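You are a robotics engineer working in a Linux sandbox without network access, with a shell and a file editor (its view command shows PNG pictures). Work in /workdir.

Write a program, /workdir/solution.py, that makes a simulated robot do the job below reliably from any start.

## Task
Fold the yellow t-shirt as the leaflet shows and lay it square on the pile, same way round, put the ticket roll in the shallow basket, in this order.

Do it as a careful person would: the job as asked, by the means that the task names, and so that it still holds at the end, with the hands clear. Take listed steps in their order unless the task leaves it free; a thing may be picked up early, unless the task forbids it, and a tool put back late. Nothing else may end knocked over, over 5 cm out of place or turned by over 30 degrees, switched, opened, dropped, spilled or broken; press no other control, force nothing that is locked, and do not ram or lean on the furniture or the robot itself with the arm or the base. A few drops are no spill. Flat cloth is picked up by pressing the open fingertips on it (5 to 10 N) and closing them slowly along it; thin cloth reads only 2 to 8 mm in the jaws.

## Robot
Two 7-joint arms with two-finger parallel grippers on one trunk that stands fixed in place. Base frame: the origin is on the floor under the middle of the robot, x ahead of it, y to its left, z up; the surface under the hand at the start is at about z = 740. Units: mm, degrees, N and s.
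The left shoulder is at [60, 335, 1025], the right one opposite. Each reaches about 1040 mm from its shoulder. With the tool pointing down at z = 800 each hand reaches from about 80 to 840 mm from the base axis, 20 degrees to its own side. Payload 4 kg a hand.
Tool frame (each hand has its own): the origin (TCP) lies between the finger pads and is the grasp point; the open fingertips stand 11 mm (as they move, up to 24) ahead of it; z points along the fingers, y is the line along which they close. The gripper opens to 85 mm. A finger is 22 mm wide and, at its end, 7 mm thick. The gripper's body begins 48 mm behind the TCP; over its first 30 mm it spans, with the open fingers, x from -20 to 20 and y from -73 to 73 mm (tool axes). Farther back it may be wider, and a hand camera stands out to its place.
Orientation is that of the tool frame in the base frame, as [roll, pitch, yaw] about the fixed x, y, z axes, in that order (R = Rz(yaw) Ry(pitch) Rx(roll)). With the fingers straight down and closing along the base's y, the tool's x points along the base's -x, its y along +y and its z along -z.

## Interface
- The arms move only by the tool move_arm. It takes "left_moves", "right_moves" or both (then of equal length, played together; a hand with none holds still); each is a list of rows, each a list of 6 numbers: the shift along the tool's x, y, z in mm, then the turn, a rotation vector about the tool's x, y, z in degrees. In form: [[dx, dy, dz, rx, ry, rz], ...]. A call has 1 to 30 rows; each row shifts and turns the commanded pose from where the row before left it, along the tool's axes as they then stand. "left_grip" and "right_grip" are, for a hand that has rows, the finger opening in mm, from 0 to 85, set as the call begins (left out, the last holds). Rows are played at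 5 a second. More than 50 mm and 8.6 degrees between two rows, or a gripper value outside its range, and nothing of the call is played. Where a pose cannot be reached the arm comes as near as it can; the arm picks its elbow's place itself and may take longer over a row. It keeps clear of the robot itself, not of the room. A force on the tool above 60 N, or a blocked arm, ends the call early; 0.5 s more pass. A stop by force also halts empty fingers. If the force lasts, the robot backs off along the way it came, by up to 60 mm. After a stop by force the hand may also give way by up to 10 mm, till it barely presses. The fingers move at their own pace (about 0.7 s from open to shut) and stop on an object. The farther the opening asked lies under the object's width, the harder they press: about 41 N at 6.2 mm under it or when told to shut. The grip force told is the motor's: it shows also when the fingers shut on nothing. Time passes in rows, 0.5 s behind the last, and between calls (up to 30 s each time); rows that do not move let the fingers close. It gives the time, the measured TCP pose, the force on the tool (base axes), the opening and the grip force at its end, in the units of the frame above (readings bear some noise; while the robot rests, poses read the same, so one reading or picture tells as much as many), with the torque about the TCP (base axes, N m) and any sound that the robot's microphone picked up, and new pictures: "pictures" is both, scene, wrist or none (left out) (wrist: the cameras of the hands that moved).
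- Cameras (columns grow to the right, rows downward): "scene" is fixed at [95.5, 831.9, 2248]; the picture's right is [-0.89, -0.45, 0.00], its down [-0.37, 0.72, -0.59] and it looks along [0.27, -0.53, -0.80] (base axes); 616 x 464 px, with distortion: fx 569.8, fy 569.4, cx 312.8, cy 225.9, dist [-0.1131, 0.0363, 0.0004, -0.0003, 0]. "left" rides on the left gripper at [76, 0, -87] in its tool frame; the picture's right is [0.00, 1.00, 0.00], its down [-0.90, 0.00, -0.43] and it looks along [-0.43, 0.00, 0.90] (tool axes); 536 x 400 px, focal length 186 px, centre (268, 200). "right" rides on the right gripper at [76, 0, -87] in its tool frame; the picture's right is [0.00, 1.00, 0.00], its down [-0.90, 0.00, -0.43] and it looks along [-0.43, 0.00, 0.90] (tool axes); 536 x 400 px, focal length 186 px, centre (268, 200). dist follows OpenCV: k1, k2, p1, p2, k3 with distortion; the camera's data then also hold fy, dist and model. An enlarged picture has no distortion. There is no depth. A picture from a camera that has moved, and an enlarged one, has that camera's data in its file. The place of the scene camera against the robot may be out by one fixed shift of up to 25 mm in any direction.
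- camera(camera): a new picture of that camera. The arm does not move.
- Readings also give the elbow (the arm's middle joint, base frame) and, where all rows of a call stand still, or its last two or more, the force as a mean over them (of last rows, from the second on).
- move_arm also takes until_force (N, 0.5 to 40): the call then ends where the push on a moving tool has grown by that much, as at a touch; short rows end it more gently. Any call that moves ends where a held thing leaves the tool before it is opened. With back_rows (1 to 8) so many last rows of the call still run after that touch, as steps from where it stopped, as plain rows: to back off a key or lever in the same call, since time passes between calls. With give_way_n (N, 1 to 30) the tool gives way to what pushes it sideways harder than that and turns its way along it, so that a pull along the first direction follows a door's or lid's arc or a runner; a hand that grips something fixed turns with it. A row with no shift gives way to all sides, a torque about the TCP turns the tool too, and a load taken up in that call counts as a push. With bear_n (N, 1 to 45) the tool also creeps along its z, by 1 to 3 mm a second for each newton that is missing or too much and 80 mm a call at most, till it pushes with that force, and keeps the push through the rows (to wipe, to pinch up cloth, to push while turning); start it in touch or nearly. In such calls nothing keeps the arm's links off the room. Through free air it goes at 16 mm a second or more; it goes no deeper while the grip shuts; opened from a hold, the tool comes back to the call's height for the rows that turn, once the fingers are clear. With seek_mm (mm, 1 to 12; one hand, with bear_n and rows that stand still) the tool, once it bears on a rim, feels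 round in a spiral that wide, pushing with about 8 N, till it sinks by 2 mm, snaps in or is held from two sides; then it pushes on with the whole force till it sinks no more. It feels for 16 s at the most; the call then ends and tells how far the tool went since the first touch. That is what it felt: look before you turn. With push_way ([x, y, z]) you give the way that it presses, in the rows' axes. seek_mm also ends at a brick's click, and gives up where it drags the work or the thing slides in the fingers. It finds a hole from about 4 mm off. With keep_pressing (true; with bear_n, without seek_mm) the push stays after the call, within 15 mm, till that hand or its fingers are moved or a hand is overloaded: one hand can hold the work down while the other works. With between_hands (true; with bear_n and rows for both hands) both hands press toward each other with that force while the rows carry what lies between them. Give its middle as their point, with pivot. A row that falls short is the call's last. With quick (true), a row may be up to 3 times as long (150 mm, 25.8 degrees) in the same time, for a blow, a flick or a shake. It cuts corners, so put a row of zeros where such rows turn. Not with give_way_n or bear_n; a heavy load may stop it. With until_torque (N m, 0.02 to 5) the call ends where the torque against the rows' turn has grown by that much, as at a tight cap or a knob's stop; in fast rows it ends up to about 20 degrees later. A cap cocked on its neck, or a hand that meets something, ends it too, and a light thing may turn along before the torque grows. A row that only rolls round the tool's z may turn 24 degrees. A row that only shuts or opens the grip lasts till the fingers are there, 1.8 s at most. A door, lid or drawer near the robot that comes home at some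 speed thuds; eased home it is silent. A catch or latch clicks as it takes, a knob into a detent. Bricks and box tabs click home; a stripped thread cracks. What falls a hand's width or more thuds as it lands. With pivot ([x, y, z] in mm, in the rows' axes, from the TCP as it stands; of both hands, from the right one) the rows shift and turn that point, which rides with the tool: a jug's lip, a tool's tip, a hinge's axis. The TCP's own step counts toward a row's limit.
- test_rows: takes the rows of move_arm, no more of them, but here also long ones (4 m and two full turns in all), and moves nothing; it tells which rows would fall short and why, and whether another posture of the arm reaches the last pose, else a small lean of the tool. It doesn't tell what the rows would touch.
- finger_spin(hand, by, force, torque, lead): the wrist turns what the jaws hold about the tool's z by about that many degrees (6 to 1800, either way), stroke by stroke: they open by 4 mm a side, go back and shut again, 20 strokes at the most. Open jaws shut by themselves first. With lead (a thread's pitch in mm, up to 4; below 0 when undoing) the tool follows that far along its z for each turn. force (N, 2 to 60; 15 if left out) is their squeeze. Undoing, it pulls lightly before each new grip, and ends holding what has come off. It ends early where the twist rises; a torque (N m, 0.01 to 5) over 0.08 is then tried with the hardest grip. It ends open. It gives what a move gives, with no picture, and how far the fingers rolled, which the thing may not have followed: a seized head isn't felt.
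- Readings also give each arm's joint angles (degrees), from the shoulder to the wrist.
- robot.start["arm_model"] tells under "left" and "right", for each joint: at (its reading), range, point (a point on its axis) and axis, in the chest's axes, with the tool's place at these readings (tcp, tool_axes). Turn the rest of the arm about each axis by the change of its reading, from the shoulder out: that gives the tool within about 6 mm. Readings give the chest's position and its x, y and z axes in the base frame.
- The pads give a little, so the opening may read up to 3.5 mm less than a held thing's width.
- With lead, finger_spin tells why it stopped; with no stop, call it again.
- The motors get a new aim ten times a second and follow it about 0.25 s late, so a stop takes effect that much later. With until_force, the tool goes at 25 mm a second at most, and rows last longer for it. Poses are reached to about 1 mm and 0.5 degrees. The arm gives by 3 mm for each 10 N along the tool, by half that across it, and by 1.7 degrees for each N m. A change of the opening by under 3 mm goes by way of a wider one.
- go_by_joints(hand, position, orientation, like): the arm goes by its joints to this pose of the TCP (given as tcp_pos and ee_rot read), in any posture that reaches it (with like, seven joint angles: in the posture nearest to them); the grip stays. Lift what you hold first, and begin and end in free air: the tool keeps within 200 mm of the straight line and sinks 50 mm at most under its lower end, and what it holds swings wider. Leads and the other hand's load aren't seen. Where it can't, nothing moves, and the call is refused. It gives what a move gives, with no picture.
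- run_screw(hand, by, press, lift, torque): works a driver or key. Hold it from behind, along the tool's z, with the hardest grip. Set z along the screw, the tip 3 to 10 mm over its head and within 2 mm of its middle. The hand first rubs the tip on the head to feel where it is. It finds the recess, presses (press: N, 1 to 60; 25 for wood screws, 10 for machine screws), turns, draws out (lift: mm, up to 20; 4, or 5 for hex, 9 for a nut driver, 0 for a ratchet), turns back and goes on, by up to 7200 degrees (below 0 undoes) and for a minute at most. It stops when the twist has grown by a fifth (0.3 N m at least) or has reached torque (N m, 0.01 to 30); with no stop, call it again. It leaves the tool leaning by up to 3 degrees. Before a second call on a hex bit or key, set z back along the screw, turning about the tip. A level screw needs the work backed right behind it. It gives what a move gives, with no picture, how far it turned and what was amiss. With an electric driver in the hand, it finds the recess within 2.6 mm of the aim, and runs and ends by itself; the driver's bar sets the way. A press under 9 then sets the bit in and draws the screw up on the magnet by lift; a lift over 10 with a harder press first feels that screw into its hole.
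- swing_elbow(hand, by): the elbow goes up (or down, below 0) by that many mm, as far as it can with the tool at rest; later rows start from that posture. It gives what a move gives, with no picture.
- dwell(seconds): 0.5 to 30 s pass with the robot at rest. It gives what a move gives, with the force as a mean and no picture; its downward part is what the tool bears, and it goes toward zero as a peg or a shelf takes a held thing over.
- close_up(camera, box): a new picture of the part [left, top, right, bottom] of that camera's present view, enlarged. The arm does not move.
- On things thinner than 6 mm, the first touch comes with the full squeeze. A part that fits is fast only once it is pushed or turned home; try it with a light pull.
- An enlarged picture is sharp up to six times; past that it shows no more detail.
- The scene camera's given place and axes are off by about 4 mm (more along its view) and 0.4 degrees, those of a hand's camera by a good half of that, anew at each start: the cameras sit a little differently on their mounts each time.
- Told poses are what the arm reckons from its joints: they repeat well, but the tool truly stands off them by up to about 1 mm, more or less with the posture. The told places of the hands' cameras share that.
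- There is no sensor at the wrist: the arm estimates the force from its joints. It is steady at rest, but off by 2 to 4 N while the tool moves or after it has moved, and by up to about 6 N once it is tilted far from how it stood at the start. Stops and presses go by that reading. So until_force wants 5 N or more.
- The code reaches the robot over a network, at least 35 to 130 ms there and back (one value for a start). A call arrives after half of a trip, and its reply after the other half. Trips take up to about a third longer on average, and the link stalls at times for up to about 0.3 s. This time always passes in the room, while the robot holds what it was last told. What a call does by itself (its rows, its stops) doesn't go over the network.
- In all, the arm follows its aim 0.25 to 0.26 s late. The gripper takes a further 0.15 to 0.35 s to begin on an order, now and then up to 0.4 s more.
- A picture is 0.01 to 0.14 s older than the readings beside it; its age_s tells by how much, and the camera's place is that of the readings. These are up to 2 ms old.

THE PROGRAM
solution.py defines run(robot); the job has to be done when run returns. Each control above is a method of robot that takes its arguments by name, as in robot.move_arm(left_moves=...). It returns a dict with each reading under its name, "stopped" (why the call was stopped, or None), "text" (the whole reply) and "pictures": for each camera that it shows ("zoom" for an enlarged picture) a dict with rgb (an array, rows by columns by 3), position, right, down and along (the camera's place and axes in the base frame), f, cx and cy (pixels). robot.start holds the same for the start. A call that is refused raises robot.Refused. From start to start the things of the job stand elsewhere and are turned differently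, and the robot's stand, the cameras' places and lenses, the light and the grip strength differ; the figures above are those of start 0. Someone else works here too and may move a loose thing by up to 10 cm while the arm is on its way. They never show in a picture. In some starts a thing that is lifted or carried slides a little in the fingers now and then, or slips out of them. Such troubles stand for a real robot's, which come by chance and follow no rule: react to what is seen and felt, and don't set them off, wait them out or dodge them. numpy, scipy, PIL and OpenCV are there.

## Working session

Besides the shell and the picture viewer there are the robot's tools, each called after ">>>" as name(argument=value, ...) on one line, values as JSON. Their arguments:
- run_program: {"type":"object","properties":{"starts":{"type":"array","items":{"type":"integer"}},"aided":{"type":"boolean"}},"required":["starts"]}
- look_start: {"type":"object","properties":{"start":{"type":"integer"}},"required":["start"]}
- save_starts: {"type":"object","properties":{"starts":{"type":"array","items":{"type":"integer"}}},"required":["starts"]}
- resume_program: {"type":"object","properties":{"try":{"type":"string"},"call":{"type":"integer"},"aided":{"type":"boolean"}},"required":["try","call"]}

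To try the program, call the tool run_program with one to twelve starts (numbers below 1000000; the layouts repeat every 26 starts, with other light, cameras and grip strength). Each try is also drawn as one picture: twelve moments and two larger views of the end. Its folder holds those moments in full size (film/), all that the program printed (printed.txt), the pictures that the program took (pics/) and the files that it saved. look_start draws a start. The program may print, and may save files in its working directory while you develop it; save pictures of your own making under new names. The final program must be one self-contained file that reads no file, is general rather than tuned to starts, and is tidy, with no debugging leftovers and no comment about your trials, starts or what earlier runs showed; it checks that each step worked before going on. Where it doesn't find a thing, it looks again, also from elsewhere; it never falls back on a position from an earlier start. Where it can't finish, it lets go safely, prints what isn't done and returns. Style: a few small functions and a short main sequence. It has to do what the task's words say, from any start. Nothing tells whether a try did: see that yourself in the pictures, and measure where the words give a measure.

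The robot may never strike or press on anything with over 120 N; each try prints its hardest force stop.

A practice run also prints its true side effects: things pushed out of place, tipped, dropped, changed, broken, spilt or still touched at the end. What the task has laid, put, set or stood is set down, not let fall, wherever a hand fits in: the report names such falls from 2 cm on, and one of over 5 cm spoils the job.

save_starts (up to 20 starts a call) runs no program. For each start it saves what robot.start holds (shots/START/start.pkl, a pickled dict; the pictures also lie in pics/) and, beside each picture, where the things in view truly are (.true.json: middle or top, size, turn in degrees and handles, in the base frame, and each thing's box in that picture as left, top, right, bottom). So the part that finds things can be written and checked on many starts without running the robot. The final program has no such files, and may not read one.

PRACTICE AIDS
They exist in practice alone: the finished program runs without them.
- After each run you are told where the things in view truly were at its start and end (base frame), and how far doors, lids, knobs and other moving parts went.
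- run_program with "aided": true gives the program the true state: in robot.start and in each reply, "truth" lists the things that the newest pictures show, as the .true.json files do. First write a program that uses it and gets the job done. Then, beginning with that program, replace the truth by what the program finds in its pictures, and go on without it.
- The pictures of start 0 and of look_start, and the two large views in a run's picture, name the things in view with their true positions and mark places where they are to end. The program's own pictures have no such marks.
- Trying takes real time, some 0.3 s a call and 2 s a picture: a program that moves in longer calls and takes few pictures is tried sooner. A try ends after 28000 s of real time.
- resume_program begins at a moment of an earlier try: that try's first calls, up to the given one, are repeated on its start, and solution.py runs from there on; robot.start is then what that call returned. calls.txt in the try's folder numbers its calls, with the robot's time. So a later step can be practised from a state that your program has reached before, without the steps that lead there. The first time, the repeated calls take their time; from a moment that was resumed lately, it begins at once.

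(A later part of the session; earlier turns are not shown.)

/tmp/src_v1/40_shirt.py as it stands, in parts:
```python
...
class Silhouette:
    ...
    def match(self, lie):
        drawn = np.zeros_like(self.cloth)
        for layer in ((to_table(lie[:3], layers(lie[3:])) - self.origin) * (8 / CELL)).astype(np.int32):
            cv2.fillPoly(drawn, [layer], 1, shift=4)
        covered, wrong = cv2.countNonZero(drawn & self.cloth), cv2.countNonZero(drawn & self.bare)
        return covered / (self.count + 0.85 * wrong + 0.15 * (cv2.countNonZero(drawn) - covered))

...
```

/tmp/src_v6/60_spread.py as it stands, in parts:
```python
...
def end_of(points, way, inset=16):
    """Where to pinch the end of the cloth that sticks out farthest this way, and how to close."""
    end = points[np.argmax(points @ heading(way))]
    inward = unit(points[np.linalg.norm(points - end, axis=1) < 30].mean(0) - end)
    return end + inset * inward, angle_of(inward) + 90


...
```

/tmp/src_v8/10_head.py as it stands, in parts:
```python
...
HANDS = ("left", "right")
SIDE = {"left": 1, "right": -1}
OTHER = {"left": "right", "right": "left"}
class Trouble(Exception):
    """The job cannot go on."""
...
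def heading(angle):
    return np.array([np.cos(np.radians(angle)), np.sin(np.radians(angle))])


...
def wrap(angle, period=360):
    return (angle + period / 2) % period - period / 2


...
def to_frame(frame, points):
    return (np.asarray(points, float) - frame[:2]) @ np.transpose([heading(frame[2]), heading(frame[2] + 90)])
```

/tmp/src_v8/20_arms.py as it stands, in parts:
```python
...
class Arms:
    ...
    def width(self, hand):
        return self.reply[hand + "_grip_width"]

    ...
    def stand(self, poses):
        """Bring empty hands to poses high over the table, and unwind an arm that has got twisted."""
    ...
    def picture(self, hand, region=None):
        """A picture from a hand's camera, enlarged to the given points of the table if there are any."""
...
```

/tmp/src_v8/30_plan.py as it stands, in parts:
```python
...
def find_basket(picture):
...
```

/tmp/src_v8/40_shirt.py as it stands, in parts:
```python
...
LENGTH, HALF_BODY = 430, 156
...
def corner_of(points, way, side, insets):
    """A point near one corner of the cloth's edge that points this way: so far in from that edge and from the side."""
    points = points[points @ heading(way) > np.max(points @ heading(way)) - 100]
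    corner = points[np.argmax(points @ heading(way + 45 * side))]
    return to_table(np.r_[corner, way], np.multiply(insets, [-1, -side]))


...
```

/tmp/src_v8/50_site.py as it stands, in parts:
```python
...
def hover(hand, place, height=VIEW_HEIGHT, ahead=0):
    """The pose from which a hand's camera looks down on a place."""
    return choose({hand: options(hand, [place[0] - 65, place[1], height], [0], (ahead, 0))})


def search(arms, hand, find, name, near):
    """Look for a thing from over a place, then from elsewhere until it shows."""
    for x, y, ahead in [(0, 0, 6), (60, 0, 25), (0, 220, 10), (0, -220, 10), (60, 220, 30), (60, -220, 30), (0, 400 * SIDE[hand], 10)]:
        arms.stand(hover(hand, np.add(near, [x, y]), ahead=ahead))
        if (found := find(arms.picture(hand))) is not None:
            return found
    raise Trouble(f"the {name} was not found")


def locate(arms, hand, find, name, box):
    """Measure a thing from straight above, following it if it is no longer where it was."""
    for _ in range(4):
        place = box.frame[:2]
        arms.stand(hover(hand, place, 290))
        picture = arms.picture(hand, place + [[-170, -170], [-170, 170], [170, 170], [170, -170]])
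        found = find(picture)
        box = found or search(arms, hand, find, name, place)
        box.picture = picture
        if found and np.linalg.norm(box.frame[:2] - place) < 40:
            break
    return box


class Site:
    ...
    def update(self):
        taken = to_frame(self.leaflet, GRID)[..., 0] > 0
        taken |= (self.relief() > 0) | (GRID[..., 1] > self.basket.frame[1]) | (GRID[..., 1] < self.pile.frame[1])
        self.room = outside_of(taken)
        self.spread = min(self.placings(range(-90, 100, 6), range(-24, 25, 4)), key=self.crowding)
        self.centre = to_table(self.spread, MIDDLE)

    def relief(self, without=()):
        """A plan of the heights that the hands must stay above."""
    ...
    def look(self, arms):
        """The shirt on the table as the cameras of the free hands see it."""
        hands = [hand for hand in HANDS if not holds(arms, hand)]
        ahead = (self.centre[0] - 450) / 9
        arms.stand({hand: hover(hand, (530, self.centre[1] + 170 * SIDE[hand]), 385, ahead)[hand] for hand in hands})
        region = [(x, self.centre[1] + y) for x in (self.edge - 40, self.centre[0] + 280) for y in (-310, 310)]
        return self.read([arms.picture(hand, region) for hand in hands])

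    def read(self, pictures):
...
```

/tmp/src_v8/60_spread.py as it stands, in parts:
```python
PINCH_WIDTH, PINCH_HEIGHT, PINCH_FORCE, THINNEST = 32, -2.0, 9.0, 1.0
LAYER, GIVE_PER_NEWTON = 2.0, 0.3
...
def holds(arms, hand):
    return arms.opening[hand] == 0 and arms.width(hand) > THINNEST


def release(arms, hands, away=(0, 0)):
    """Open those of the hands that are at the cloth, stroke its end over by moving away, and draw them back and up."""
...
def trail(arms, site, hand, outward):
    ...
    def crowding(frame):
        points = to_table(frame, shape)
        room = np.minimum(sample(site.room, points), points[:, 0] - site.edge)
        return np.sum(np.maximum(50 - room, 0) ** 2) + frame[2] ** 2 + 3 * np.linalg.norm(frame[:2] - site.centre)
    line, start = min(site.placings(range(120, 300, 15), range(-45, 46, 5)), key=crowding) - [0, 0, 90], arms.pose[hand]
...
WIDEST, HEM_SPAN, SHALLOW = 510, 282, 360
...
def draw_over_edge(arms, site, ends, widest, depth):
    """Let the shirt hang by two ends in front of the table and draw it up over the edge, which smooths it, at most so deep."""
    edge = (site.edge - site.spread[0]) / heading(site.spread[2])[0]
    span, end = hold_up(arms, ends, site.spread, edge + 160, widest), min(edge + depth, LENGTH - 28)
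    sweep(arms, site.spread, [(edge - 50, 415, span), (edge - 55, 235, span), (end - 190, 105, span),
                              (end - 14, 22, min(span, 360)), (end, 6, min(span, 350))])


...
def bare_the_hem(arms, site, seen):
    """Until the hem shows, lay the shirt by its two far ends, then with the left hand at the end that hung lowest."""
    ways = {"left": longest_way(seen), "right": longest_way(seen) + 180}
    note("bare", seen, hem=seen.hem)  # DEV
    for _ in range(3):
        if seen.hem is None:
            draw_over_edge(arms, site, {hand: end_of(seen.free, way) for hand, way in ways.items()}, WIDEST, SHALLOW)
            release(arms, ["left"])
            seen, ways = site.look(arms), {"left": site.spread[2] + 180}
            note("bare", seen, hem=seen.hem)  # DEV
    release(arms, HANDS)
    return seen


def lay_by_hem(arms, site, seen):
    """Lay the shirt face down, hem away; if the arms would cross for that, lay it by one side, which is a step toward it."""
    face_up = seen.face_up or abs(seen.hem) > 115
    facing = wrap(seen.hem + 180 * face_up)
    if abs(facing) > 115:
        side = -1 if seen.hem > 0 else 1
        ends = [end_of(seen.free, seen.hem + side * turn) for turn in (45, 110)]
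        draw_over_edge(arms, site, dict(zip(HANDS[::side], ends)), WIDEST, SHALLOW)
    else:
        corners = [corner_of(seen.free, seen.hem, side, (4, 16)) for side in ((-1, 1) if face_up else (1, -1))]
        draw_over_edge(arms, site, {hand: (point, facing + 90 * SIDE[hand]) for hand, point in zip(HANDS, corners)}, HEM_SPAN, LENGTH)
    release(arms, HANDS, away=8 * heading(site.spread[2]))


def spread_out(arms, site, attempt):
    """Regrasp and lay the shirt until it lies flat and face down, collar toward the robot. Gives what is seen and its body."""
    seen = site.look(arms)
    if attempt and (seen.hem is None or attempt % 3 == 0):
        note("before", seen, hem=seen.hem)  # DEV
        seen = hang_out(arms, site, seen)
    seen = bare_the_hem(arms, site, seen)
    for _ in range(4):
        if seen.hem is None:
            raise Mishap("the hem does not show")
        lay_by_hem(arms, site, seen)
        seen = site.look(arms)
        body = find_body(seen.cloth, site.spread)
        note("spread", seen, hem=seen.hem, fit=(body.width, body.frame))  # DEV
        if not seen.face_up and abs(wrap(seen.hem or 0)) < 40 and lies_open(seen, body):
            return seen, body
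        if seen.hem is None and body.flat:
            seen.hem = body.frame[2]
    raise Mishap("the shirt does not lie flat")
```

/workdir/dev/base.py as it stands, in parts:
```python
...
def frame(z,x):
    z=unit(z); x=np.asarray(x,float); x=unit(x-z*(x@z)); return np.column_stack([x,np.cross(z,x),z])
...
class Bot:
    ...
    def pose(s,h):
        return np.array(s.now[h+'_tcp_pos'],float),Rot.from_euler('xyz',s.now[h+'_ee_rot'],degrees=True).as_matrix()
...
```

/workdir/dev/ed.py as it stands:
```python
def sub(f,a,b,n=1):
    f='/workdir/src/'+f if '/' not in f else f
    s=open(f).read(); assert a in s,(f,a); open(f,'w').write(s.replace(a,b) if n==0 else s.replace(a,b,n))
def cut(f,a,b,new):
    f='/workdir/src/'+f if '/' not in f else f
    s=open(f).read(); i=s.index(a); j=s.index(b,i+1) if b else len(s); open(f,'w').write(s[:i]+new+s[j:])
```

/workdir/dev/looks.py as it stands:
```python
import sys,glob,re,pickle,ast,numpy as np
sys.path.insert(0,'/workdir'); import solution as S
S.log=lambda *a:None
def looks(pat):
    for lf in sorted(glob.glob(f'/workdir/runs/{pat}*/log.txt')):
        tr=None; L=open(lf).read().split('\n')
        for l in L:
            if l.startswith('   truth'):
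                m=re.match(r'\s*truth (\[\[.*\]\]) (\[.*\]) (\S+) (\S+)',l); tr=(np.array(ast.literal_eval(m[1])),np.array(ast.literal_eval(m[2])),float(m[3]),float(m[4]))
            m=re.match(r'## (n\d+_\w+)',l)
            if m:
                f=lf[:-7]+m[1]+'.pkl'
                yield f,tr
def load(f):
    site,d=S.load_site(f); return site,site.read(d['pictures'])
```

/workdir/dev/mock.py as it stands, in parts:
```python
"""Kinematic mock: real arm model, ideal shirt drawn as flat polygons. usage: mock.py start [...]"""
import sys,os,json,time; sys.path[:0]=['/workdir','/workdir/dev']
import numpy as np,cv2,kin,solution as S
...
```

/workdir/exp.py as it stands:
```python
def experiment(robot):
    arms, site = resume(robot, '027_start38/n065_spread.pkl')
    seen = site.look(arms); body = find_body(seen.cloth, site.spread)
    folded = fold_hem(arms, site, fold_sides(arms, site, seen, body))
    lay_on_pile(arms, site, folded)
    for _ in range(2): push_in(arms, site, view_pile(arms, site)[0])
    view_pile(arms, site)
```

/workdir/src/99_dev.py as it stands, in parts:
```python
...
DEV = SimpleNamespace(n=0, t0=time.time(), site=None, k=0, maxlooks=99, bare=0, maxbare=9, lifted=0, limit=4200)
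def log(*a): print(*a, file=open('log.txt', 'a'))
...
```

View /workdir/pics/m2.png

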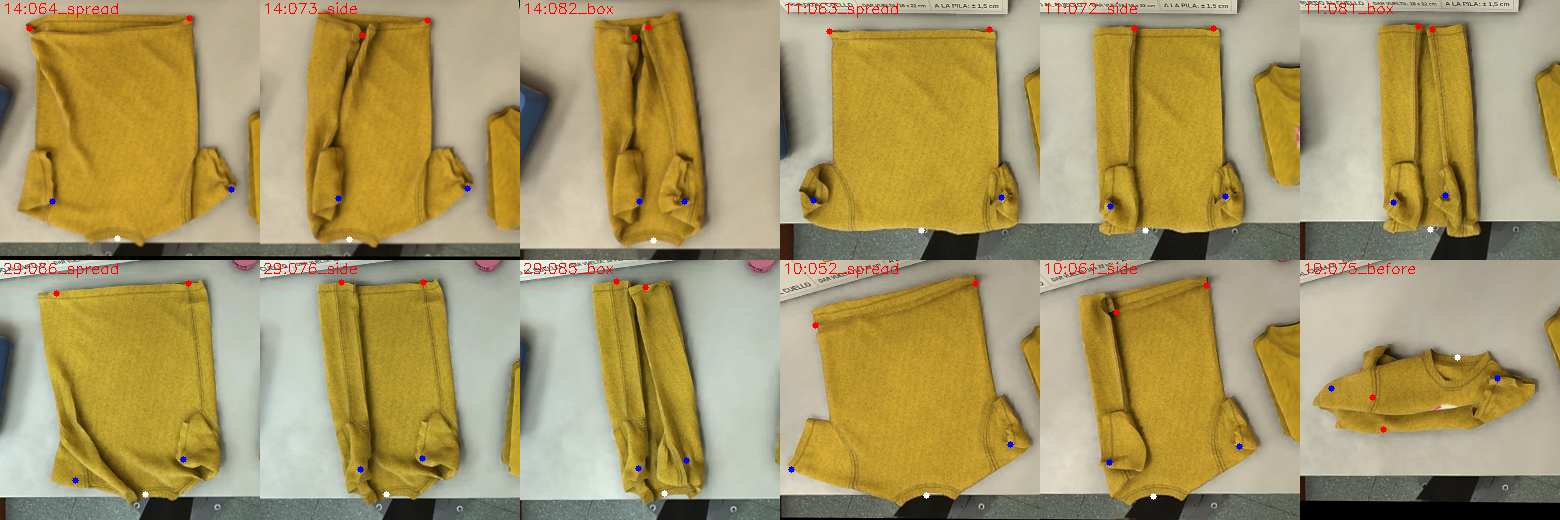

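View /workdir/pics/m.png

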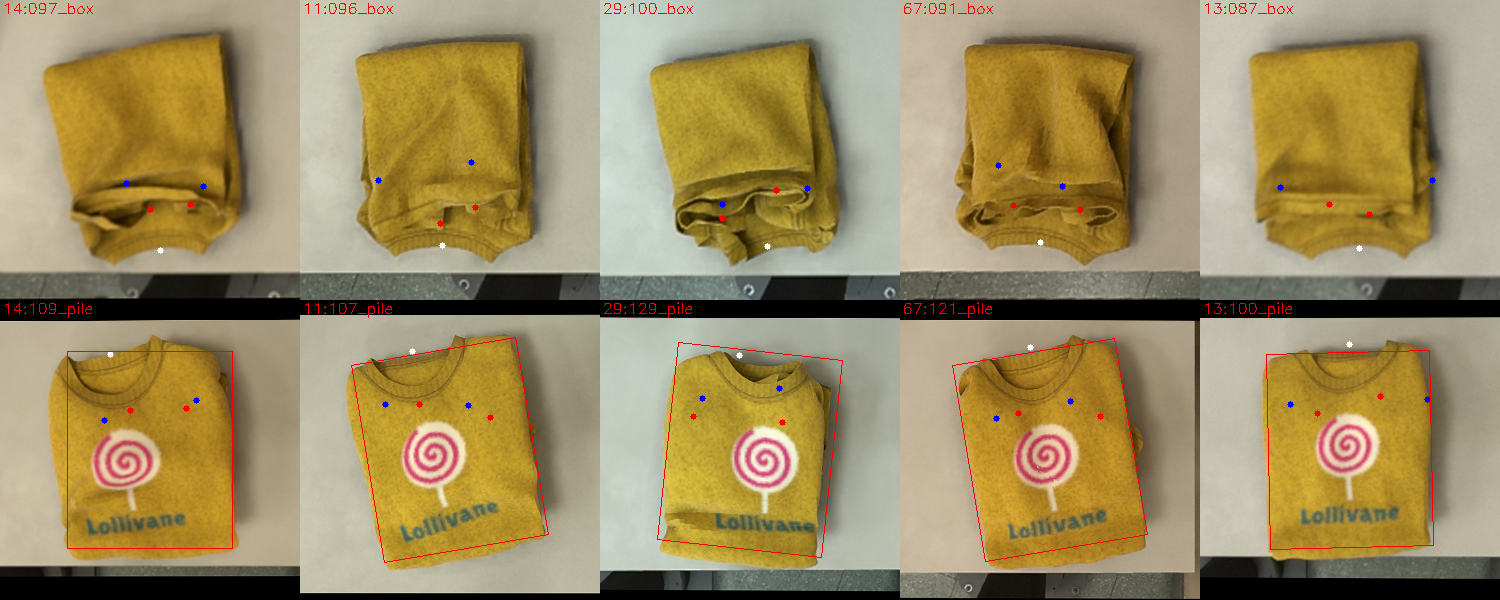

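```bash
cd /workdir && cat > /tmp/n2.py <<'EOF'
import sys,glob,re,numpy as np
sys.path.insert(0,'/workdir'); import solution as S
for d in sorted(sum([glob.glob(f'/workdir/runs/{r}*') for r in sys.argv[1:]],[])):
    t=None; out=[]; f=None; on=False
    L=open(d+'/log.txt').read().split('\n')
    for i,l in enumerate(L):
        if l.startswith('   truth'): t=np.array(re.findall(r'-?[\d.]+',l),float)[:15].reshape(5,3)
        if l.startswith('## fold_side'):
            v=np.array(re.findall(r'-?\d+\.?\d*',l),float); f=v[:3]; q=S.to_frame(f,t[:,:2]).round().astype(int)
            out.append(f"side{v[3]:.0f} p({v[5]:.0f},{v[6]:.0f}) N{q[4].tolist()} S{q[2:4,1].tolist()} H{q[:2,1].tolist()}".replace(', ',',')); on=True
        if on and re.match(r'## n\d+_(side|box)',l):
            out[-1]+=f" ->N{S.to_frame(f,t[4,:2])[1]:.0f}"; on=False
    print(d[-7:],' | '.join(out[:2]))
EOF
python3 /tmp/n2.py 027 031; ./lg 031_start14 153 182 210 | grep -v -e truth -e stand -e 'release' -e 'pinch>press' | cut -c1-200; ./lg 031_start13 113 126 170 | grep -v truth
```

```text
start26 side1 p(83,179) N[64,2] S[-236,172] H[150,-146] ->N9 | side-1 p(110,-180) N[65,-1] S[-238,0] H[33,-149] ->N-9
_start3 
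start38 side1 p(75,181) N[14,-3] S[-100,232] H[148,-154] ->N5 | side-1 p(72,-156) N[19,-3] S[-101,67] H[54,-153] ->N5
_start4 side1 p(78,180) N[15,-6] S[-241,202] H[158,-153] ->N-0 | side-1 p(80,-181) N[18,0] S[-238,77] H[41,-153] ->N-11
start41 side1 p(71,181) N[56,-12] S[-176,224] H[155,-151] ->N-11 | side-1 p(79,-180) N[50,-20] S[-183,63] H[24,-148] ->N-22
_start7 side1 p(78,179) N[38,-2] S[-187,241] H[155,-150] ->N8 | side-1 p(70,-179) N[39,10] S[-181,95] H[22,-154] ->N16
start10 side1 p(99,180) N[32,0] S[-176,248] H[160,-155] ->N10 | side-1 p(87,-173) N[31,-2] S[-177,74] H[21,-156]
start11 side1 p(77,179) N[46,-7] S[-160,201] H[164,-143] ->N4 | side-1 p(68,-162) N[46,-2] S[-157,64] H[6,-145] ->N-9
start13 side1 p(75,180) N[27,-11] S[-188,239] H[156,-147] ->N-2 | side-1 p(65,-170) N[29,-6] S[-183,72] H[6,-150] ->N-15
start14 side1 p(59,160) N[4,9] S[-213,133] H[164,-144] ->N21 | side-1 p(76,-179) N[4,8] S[-220,29] H[-24,-150] ->N-3
start29 side1 p(85,156) N[26,8] S[-74,137] H[128,-128] ->N8 | side-1 p(76,-143) N[30,-11] S[-86,34] H[37,-120] ->N-19
start67 side1 p(71,164) N[45,-5] S[-185,160] H[153,-162] ->N-6 | side-1 p(95,-173) N[45,-15] S[-190,16] H[7,-161] ->N-20
156 [2430|356.7] pinch>grip l[490 94 770][-83 0 5] F[0 1 9] w4.4 r[585 -297 766][-72 0 0] F[1 0 11] w4.4 
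157 [2442|358.3] hold_up>carry l[470 103 891][-83 0 -9] F[-1 1 -3] w4.4 r[564 -291 893][-72 0 9] F[-1 0 0] w4.4 
158 [2460|360.7] sweep>carry l[450 132 1192][-90 0 -9] F[1 0 -4] w4.4 r[449 -273 1194][-90 0 9]  w4.4 
159 [2496|365.3] draw_over_edge>hold_up l[450 180 1192][-90 0 -9] F[0 -2 -4] w4.4 r[449 -322 1194][-90 0 9] F[-1 3 0] w4.4 stopped in row 19 (left hand):  changed by as much as was asked; the commande
## span 494.8095084489237 {'left': (-7.228748137543107),'right': (-18.307186299096713)}
160 [2557|371.6] sweep>carry l[640 115 781][-90 -1 -9] F[-2 0 0] w4.4 r[642 -254 778][-90 0 8] F[-1 1 1] w4.4 stopped in row 23 (left hand):  passed its limit at 60 N (the readings are from after the 
!! MISHAP the cloth slipped or the hands were stopped
## n165_before area 54016.0 {'hem': None}
173 [2694|397.4] pinch>grip l[667 113 784][52 2 -1] F[-2 1 11] w35.2 
## trail [545. -140. -75.] 155 {'left': (-126.37641362723497)}
174 [2706|399.3] trail>carry l[669 114 845][52 2 -3] F[-1 -1 2] w35.2 stopped in row 3 (left hand): the held thing left the tool; the commanded pose is now the measured one 
!! MISHAP the cloth slipped or the hands were stopped
## trail [545. -140. -75.] 155 {'left': (-165.0)}
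176 [2719|408.4] trail>carry l[500 150 1261][-85 9 -13] F[1 1 -3] w35.2 
177 [2725|413.5] trail>carry l[578 -281 762][-113 5 -21] F[-2 3 -4] w35.2 
## n182_before area 55412.0 {'hem': None}
113 [1709|236.7] locate>stand r[705 -381 1053][0 6 -1] F[2 1 -2] w84.9 
115 [1712|238.5] locate>stand r[703 -324 1053][0 6 -1] F[0 -1 0] w84.9 
## roll [769. -326. 0.] [55. 53.]
117 [1716|240.9] put_roll_away>move_roll r[764 -325 801][1 24 0] F[1 0 -2] w80.0 
118 [1718|242.9] put_roll_away>move_roll r[764 -326 771][1 24 0] F[1 0 -1] w80.0 
119 [1719|244.4] move_roll>grip r[764 -326 771][1 24 0] F[1 1 -1] w53.9 
120 [1725|248.8] put_roll_away>move_roll r[465 122 852][50 15 17] F[0 0 -2] w44.0 stopped in row 19 (right hand): the held thing left the tool; the commanded pose is now 
121 [1726|250.4] move_roll>grip r[468 119 853][50 15 17] F[0 0 -1] w80.0 
122 [1728|251.5] put_roll_away>move_roll r[461 118 953][50 15 17] F[0 1 -1] w80.0 
123 [1729|252.3] put_roll_away>stand l[367 621 1115][0 0 0] F[0 1 1] w84.9 
124 [1731|255.1] locate>stand r[392 359 1052][0 12 24] F[-1 1 -1] w84.9 
126 [1736|260.1] locate>stand r[701 -328 1055][0 6 0] F[-2 0 -2] w84.9 
```

View /workdir/runs/031_start14/film.png

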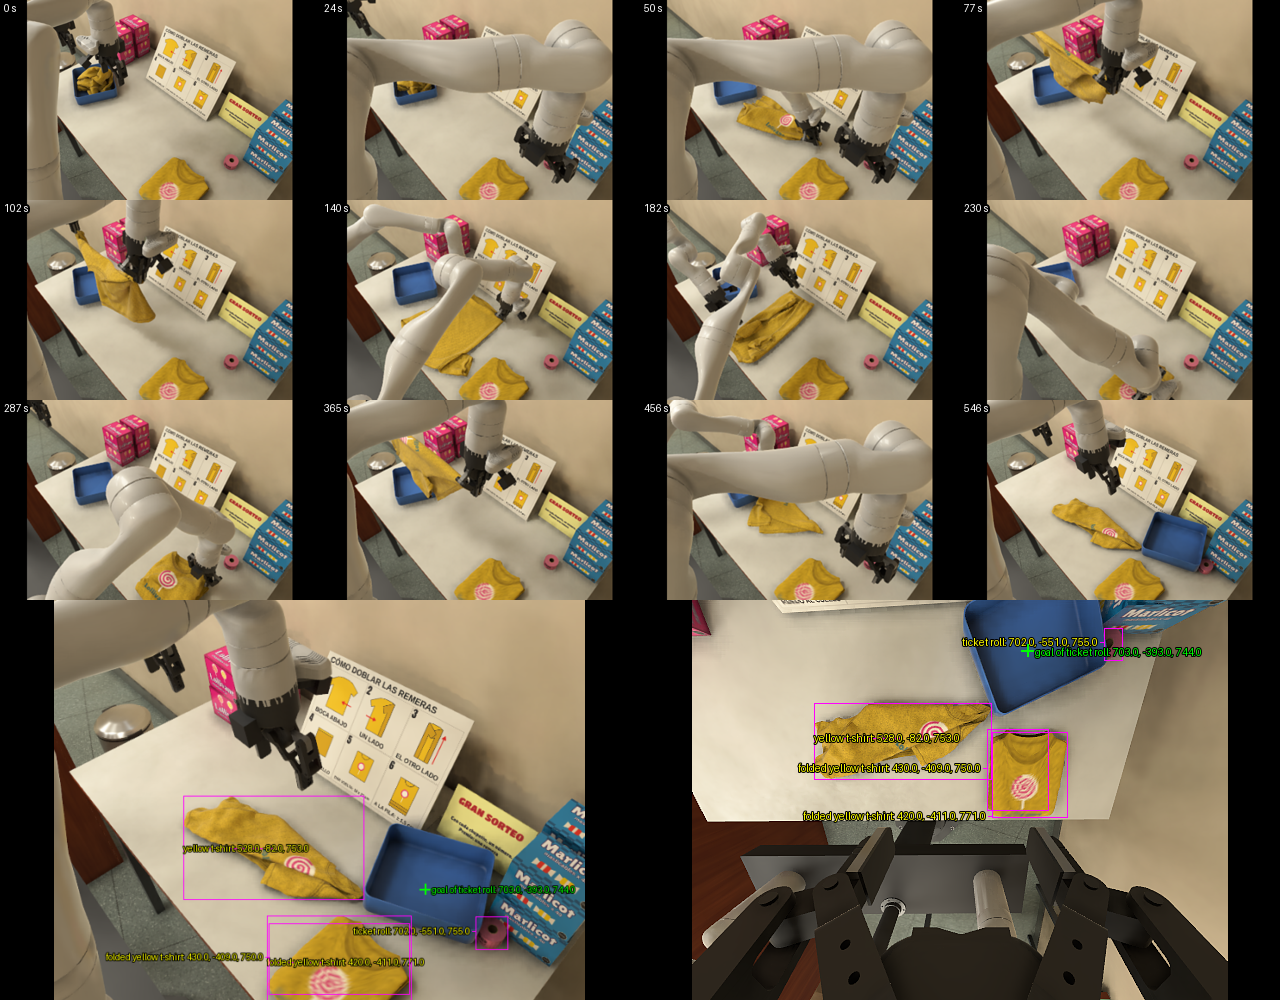

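```bash
cd /workdir && V=0 python3 dev/rv.py 4 380 400 031_14:n141 031_14:n152 031_14:n165 031_14:n182; grep '^160 ' runs/031_start14/log.txt | cut -c130-600; ./lg 031_start13 126 142 120 | grep -v truth;  grep -h 'move_roll' runs/031_start{29,67}/log.txt runs/027_start{7,26}/log.txt | grep -o 'w[0-9.]* ' | tr -d '\n'; grep '^## site' runs/031_start14/log.txt | tail -1
```

```text
1] w4.4 stopped in row 23 (left hand): the force on the tool passed its limit at 60 N (the readings are from after the stop); the commanded pose is now the measured one GUARD 31 !! stops so far: 1, the hardest at 60 N !! stopped in row 23 (left hand): the force on the tool passed its limit at 60 N (the readings are from after the stop); the commanded pose is now the measured one
126 [1736|260.1] locate>stand r[701 -328 1055][0 6 0] F[-2 0 -2] w84.9 
128 [1739|262] search>stand r[699 -330 1114][0 12 0] F[-1 0 -2] w84.9 
130 [1741|263.1] search>stand r[754 -331 1114][0 24 0] F[1 1 -1] w84.9 
132 [1744|265.1] search>stand r[697 -110 1113][0 18 0] F[1 -2 -1] w84.9 
134 [1748|267.8] search>stand r[696 -548 1114][0 15 -3] F[1 0 -2] w84.9 
136 [1753|271.3] search>stand r[753 -111 1112][-1 30 0] F[-1 1 -2] w84.9 
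138 [1756|274.9] search>stand r[751 -549 1113][-1 30 0] F[1 -1 -2] w84.9 
140 [1759|276.7] search>stand r[692 -724 1113][0 24 -12] F[1 1 -2] w84.9 
Traceback (most recent call last):
 File "solution.py",line 1128,in run
 put_roll_away(arms,site)
 ~~~~~~~~~~~~~^^^^^^^^^^^^
 File "solution.py",line 1110,in put_roll_away
 site.roll = locate(arms,hand,find_roll,"ticket roll",site.roll)
 ~~~~~~^^^^^^^^^^^^^^^^^^^^^^^^^^^^^^^^^^^^^^^^^^^^^^^^^
 File "solution.py",line 550,in locate
 box = found or search(arms,hand,find,name,place)
 ~~~~~~^^^^^^^^^^^^^^^^^^^^^^^^^^^^^^^
 File "solution.py",line 540,in search
 raise Trouble(f"the {name} was not found")
<run_path>.Trouble: the ticket roll was not found

142 [1763|279.7] stand l[406 336 1114][0 0 0] F[-1 0 0] w84.9 r[404 -335 1115][0 0 0] F[0 -1 -2] w84.9 
w80.4 w80.4 w54.0 w54.0 w54.0 w w w w w80.0 w80.0 w80.1 w80.1 w53.6 w53.6 w53.6 w w w w w80.9 w80.9 w81.1 w79.9 w w w w w79.9 w79.9 w79.9 w79.9 w51.6 w51.6 w51.1 w80.4 w80.4 w79.9 w79.9 w54.0 w54.0 w54.0 w w w w w79.9 w79.9 ## site [527.3 263.7  65.2] [ 436. -420.  180.] [217. 181.] [ 678. -494.  -90.] 290.0 [773.8 -82.7  -0. ] spread [302. -70.   0.]
```

View /workdir/pics/m.png

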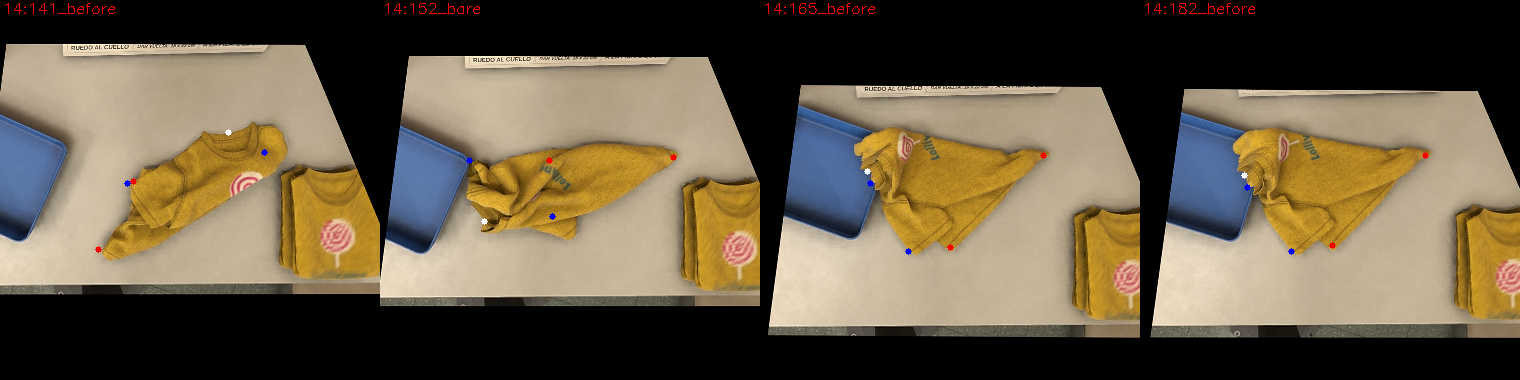

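```bash
cd /workdir && python3 dev/rv.py 6 260 300 031_10:n086 031_10:n097 031_10:n108 031_10:n119 031_10:n135 031_11:n122 031_11:n133 031_11:n144 031_11:n155 031_11:n166 031_11:n180 031_11:n192 031_11:n027 031_11:n038 031_14:n029 031_14:n040 031_29:n041 031_29:n052
```

```text
(no output)
```

View /workdir/pics/m.png

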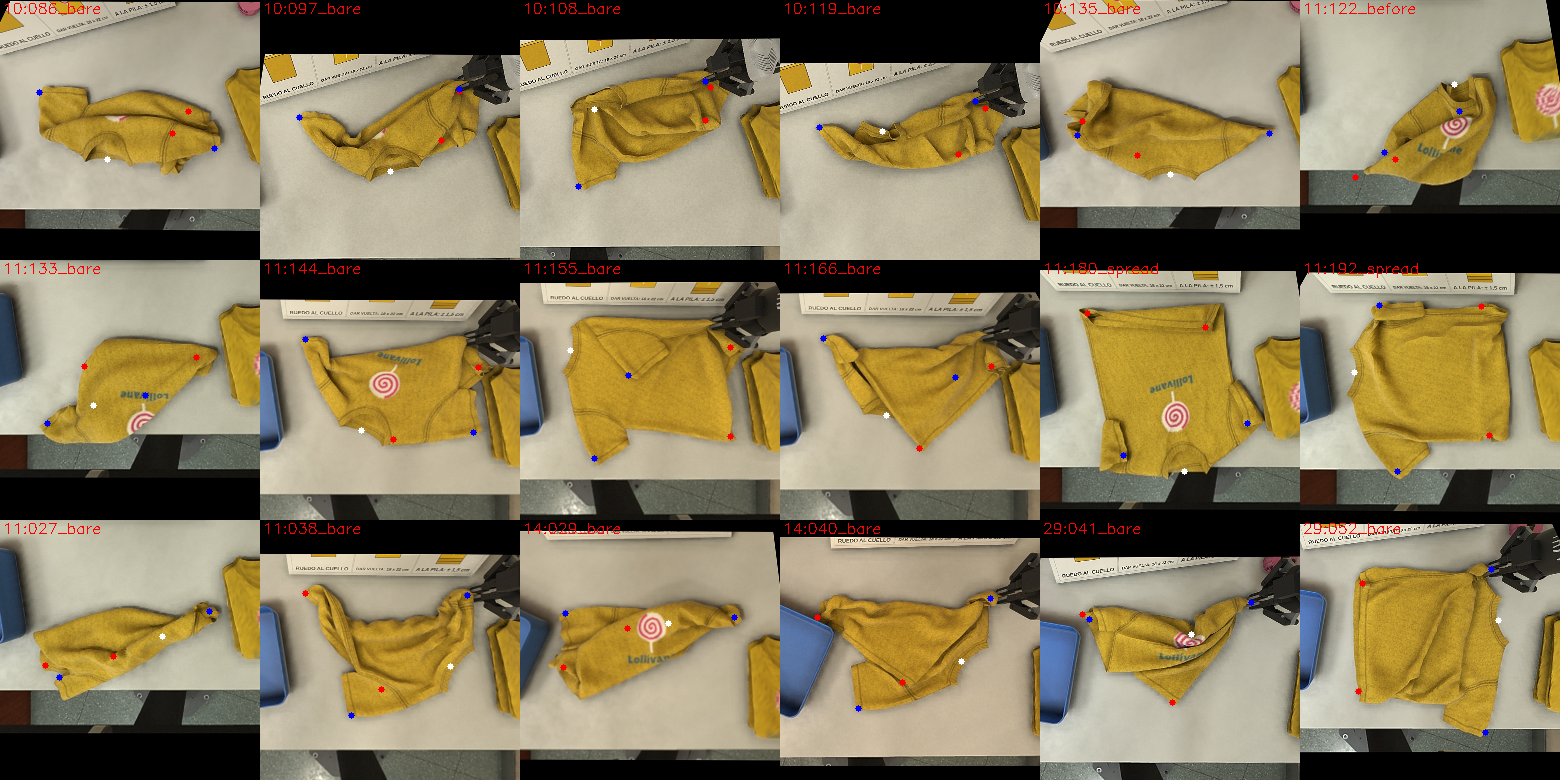

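```bash
cd /workdir && cat > /tmp/e6.py <<'EOF'
import sys; sys.path.insert(0,'/workdir/dev')
from ed import *
cut('50_site.py','def search(','def locate(','''def search(arms, hand, find, name, near):
    """Look for a thing from over a place, then from elsewhere over the table until it shows."""
    beyond = max(SIDE[hand] * arms.pose[OTHER[hand]][1] + 280, -160)
    elsewhere = [(x, SIDE[hand] * y) for x in (420, 660) for y in (-150, 100, 350, 600, 800) if y > beyond]
    for place in [near, *sorted(elsewhere, key=lambda place: np.linalg.norm(place - near))]:
        arms.stand(hover(hand, place, ahead=np.clip((place[0] - 400) / 12, 0, 20)))
        if (found := find(arms.picture(hand))) is not None:
            return found
    raise Trouble(f"the {name} was not found")


''')
sub('50_site.py','''        region = [(x, self.centre[1] + y)''','''        basket = find_basket(arms.picture(hands[0]))
        if basket and np.linalg.norm(basket.frame[:2] - self.basket.frame[:2]) > 18:
            log("!! basket moved", basket.frame)  # DEV
            self.basket = basket
            self.update()
            arms.relief = self.relief()
        region = [(x, self.centre[1] + y)''')
sub('50_site.py','''"""The shirt on the table as the cameras of the free hands see it."""''','''"""The shirt on the table as the cameras of the free hands see it; notes too if the basket has been moved."""''')
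sub('60_spread.py','PINCH_WIDTH, PINCH_HEIGHT, PINCH_FORCE, THINNEST = 32, -2.0, 9.0, 1.0','PINCH_WIDTH, PINCH_HEIGHT, PINCH_FORCE = 32, -2.0, 9.0\nTHINNEST, THICKEST = 0.6, 14')
sub('60_spread.py','arms.width(hand) > THINNEST','THINNEST < arms.width(hand) < THICKEST')
sub('60_spread.py','3 * np.linalg.norm(frame[:2] - site.centre)','3 * np.linalg.norm(frame[:2] - [site.edge + 210, site.centre[1]])')
sub('60_spread.py','points[:, 0] - site.edge)','points[:, 0] - site.edge - 40)')
sub('60_spread.py','''    for _ in range(3):
        if seen.hem is None:''','''    for _ in range(2):
        if seen.hem is None:''')
cut('60_spread.py','def lay_by_hem(','def spread_out(','''def lay_by_hem(arms, site, seen):
    """Lay the shirt face down, hem away; if the arms would cross for that, by one side first. Gives the way the hem then points."""
    face_up = seen.face_up or abs(seen.hem) > 115
    facing = wrap(seen.hem + 180 * face_up)
    side = 0 if abs(facing) <= 115 else -1 if seen.hem > 0 else 1
    if side:
        ends = [end_of(seen.free, seen.hem + side * turn) for turn in (45, 110)]
        draw_over_edge(arms, site, dict(zip(HANDS[::-side], ends)), WIDEST, SHALLOW)
    else:
        corners = [corner_of(seen.free, seen.hem, each, (4, 16)) for each in ((-1, 1) if face_up else (1, -1))]
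        draw_over_edge(arms, site, {hand: (point, facing + 90 * SIDE[hand]) for hand, point in zip(HANDS, corners)}, HEM_SPAN, LENGTH)
    release(arms, HANDS, away=8 * heading(site.spread[2]))
    return site.spread[2] - 85 * side


''')
EOF
sed -n '/^def lay_by_hem/,/^def spread_out/p' src/60_spread.py | sed -n 5,9p; ./lg 031_start11 180 188 200 | grep -e '_spread' -e grip -e truth | tail -4 | cut -c1-170; for s in 031_start10 031_start11 031_start14 031_start29 027_start4 027_start38; do grep -e 'hold_up>pinch>grip' -e 'hang_out>pinch>grip' runs/$s/log.txt | sed 's/\[[^]]*\]//g; s/[a-z_]*>//g; s/ F//g; s/  */ /g; s/ grip//' | tr -d '\n'; echo; done
```

```text
    if abs(facing) > 115:
        side = -1 if seen.hem > 0 else 1
        ends = [end_of(seen.free, seen.hem + side * turn) for turn in (45, 110)]
        draw_over_edge(arms, site, dict(zip(HANDS[::side], ends)), WIDEST, SHALLOW)
    else:
 truth [[454,-112,1180],[506,-122,881],[483,64,789],[448,161,1166]] [471,180,1011] 0.14 1188.0 None
 truth [[647,-109,760],[362,-126,746],[277,87,742],[644,155,746]] [505,188,743] 0.74 769.0 None
188 [3630|445.6] release>grip l[644 156 770][-90 0 -9] F[-1 2 -1] w36.5 r[642 -155 769][-90 0 9] F[1 0 0] w35.9 
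 truth [[655,-109,744],[362,-126,746],[277,87,742],[659,128,760]] [506,186,743] 0.75 774.0 None
31 l w3.1 r w5.9 44 l w3.5 r w2.4 79 l w7.7 89 l w5.2 r w6.6 100 l w4.5 111 l w3.8 128 l w3.5 
30 l w4.4 r w7.6 41 l w4.4 54 l w2.1 r w2.1 126 l w6.1 136 l w3.2 r w3.6 147 l w5.1 158 l w4.4 171 l w1.5 r w2.5 183 l w2.5 r w3.2 199 l w3.6 
32 l w3.2 r w6.9 43 l w2.3 56 l w2.1 r w1.6 145 l w5.3 156 l w4.4 r w4.4 173 l w35.2 !! stops so far: 2, the hardest at 60 N189 l w36.1 !! stops so far: 2, the hardest at 60 N199 l w6.4 !! stops so far: 2, the hardest at 60 N211 l w3.7 !! stops so far: 2, the hardest at 60 N222 l w2.1 !! stops so far: 3, the hardest at 60 N
33 l w4.0 r w6.8 44 l w1.5 57 l w3.2 r w4.4 
32 l w6.3 r w5.0 43 l w3.6 56 l w3.3 r w2.0 132 l w4.0 r w2.3 143 l w3.6 154 l w4.0 165 r w6.3 
32 l w4.1 r w6.1 43 l w2.0 56 l w2.3 r w2.3 129 l w3.5 r w5.2 140 l w2.9 151 l w4.3 162 r w6.4 
```

```bash
cd /workdir; cat /tmp/e6.py; wc -l src/*.py
```

```text
import sys; sys.path.insert(0,'/workdir/dev')
from ed import *
cut('50_site.py','def search(','def locate(','''def search(arms, hand, find, name, near):
    """Look for a thing from over a place, then from elsewhere over the table until it shows."""
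    beyond = max(SIDE[hand] * arms.pose[OTHER[hand]][1] + 280, -160)
    elsewhere = [(x, SIDE[hand] * y) for x in (420, 660) for y in (-150, 100, 350, 600, 800) if y > beyond]
    for place in [near, *sorted(elsewhere, key=lambda place: np.linalg.norm(place - near))]:
        arms.stand(hover(hand, place, ahead=np.clip((place[0] - 400) / 12, 0, 20)))
        if (found := find(arms.picture(hand))) is not None:
            return found
    raise Trouble(f"the {name} was not found")


''')
sub('50_site.py','''        region = [(x, self.centre[1] + y)''','''        basket = find_basket(arms.picture(hands[0]))
        if basket and np.linalg.norm(basket.frame[:2] - self.basket.frame[:2]) > 18:
            log("!! basket moved", basket.frame)  # DEV
            self.basket = basket
            self.update()
            arms.relief = self.relief()
        region = [(x, self.centre[1] + y)''')
sub('50_site.py','''"""The shirt on the table as the cameras of the free hands see it."""''','''"""The shirt on the table as the cameras of the free hands see it; notes too if the basket has been moved."""''')
sub('60_spread.py','PINCH_WIDTH, PINCH_HEIGHT, PINCH_FORCE, THINNEST = 32, -2.0, 9.0, 1.0','PINCH_WIDTH, PINCH_HEIGHT, PINCH_FORCE = 32, -2.0, 9.0\nTHINNEST, THICKEST = 0.6, 14')
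sub('60_spread.py','arms.width(hand) > THINNEST','THINNEST < arms.width(hand) < THICKEST')
sub('60_spread.py','3 * np.linalg.norm(frame[:2] - site.centre)','3 * np.linalg.norm(frame[:2] - [site.edge + 210, site.centre[1]])')
sub('60_spread.py','points[:, 0] - site.edge)','points[:, 0] - site.edge - 40)')
sub('60_spread.py','''    for _ in range(3):
        if seen.hem is None:''','''    for _ in range(2):
        if seen.hem is None:''')
cut('60_spread.py','def lay_by_hem(','def spread_out(','''def lay_by_hem(arms, site, seen):
    """Lay the shirt face down, hem away; if the arms would cross for that, by one side first. Gives the way the hem then points."""
    face_up = seen.face_up or abs(seen.hem) > 115
    facing = wrap(seen.hem + 180 * face_up)
    side = 0 if abs(facing) <= 115 else -1 if seen.hem > 0 else 1
    if side:
        ends = [end_of(seen.free, seen.hem + side * turn) for turn in (45, 110)]
        draw_over_edge(arms, site, dict(zip(HANDS[::-side], ends)), WIDEST, SHALLOW)
    else:
        corners = [corner_of(seen.free, seen.hem, each, (4, 16)) for each in ((-1, 1) if face_up else (1, -1))]
        draw_over_edge(arms, site, {hand: (point, facing + 90 * SIDE[hand]) for hand, point in zip(HANDS, corners)}, HEM_SPAN, LENGTH)
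    release(arms, HANDS, away=8 * heading(site.spread[2]))
    return site.spread[2] - 85 * side


''')
   63 src/10_head.py
  194 src/20_arms.py
  155 src/30_plan.py
  111 src/40_shirt.py
  105 src/50_site.py
  238 src/60_spread.py
  183 src/70_fold.py
   70 src/80_roll.py
   16 src/90_main.py
   71 src/99_dev.py
 1206 total
```

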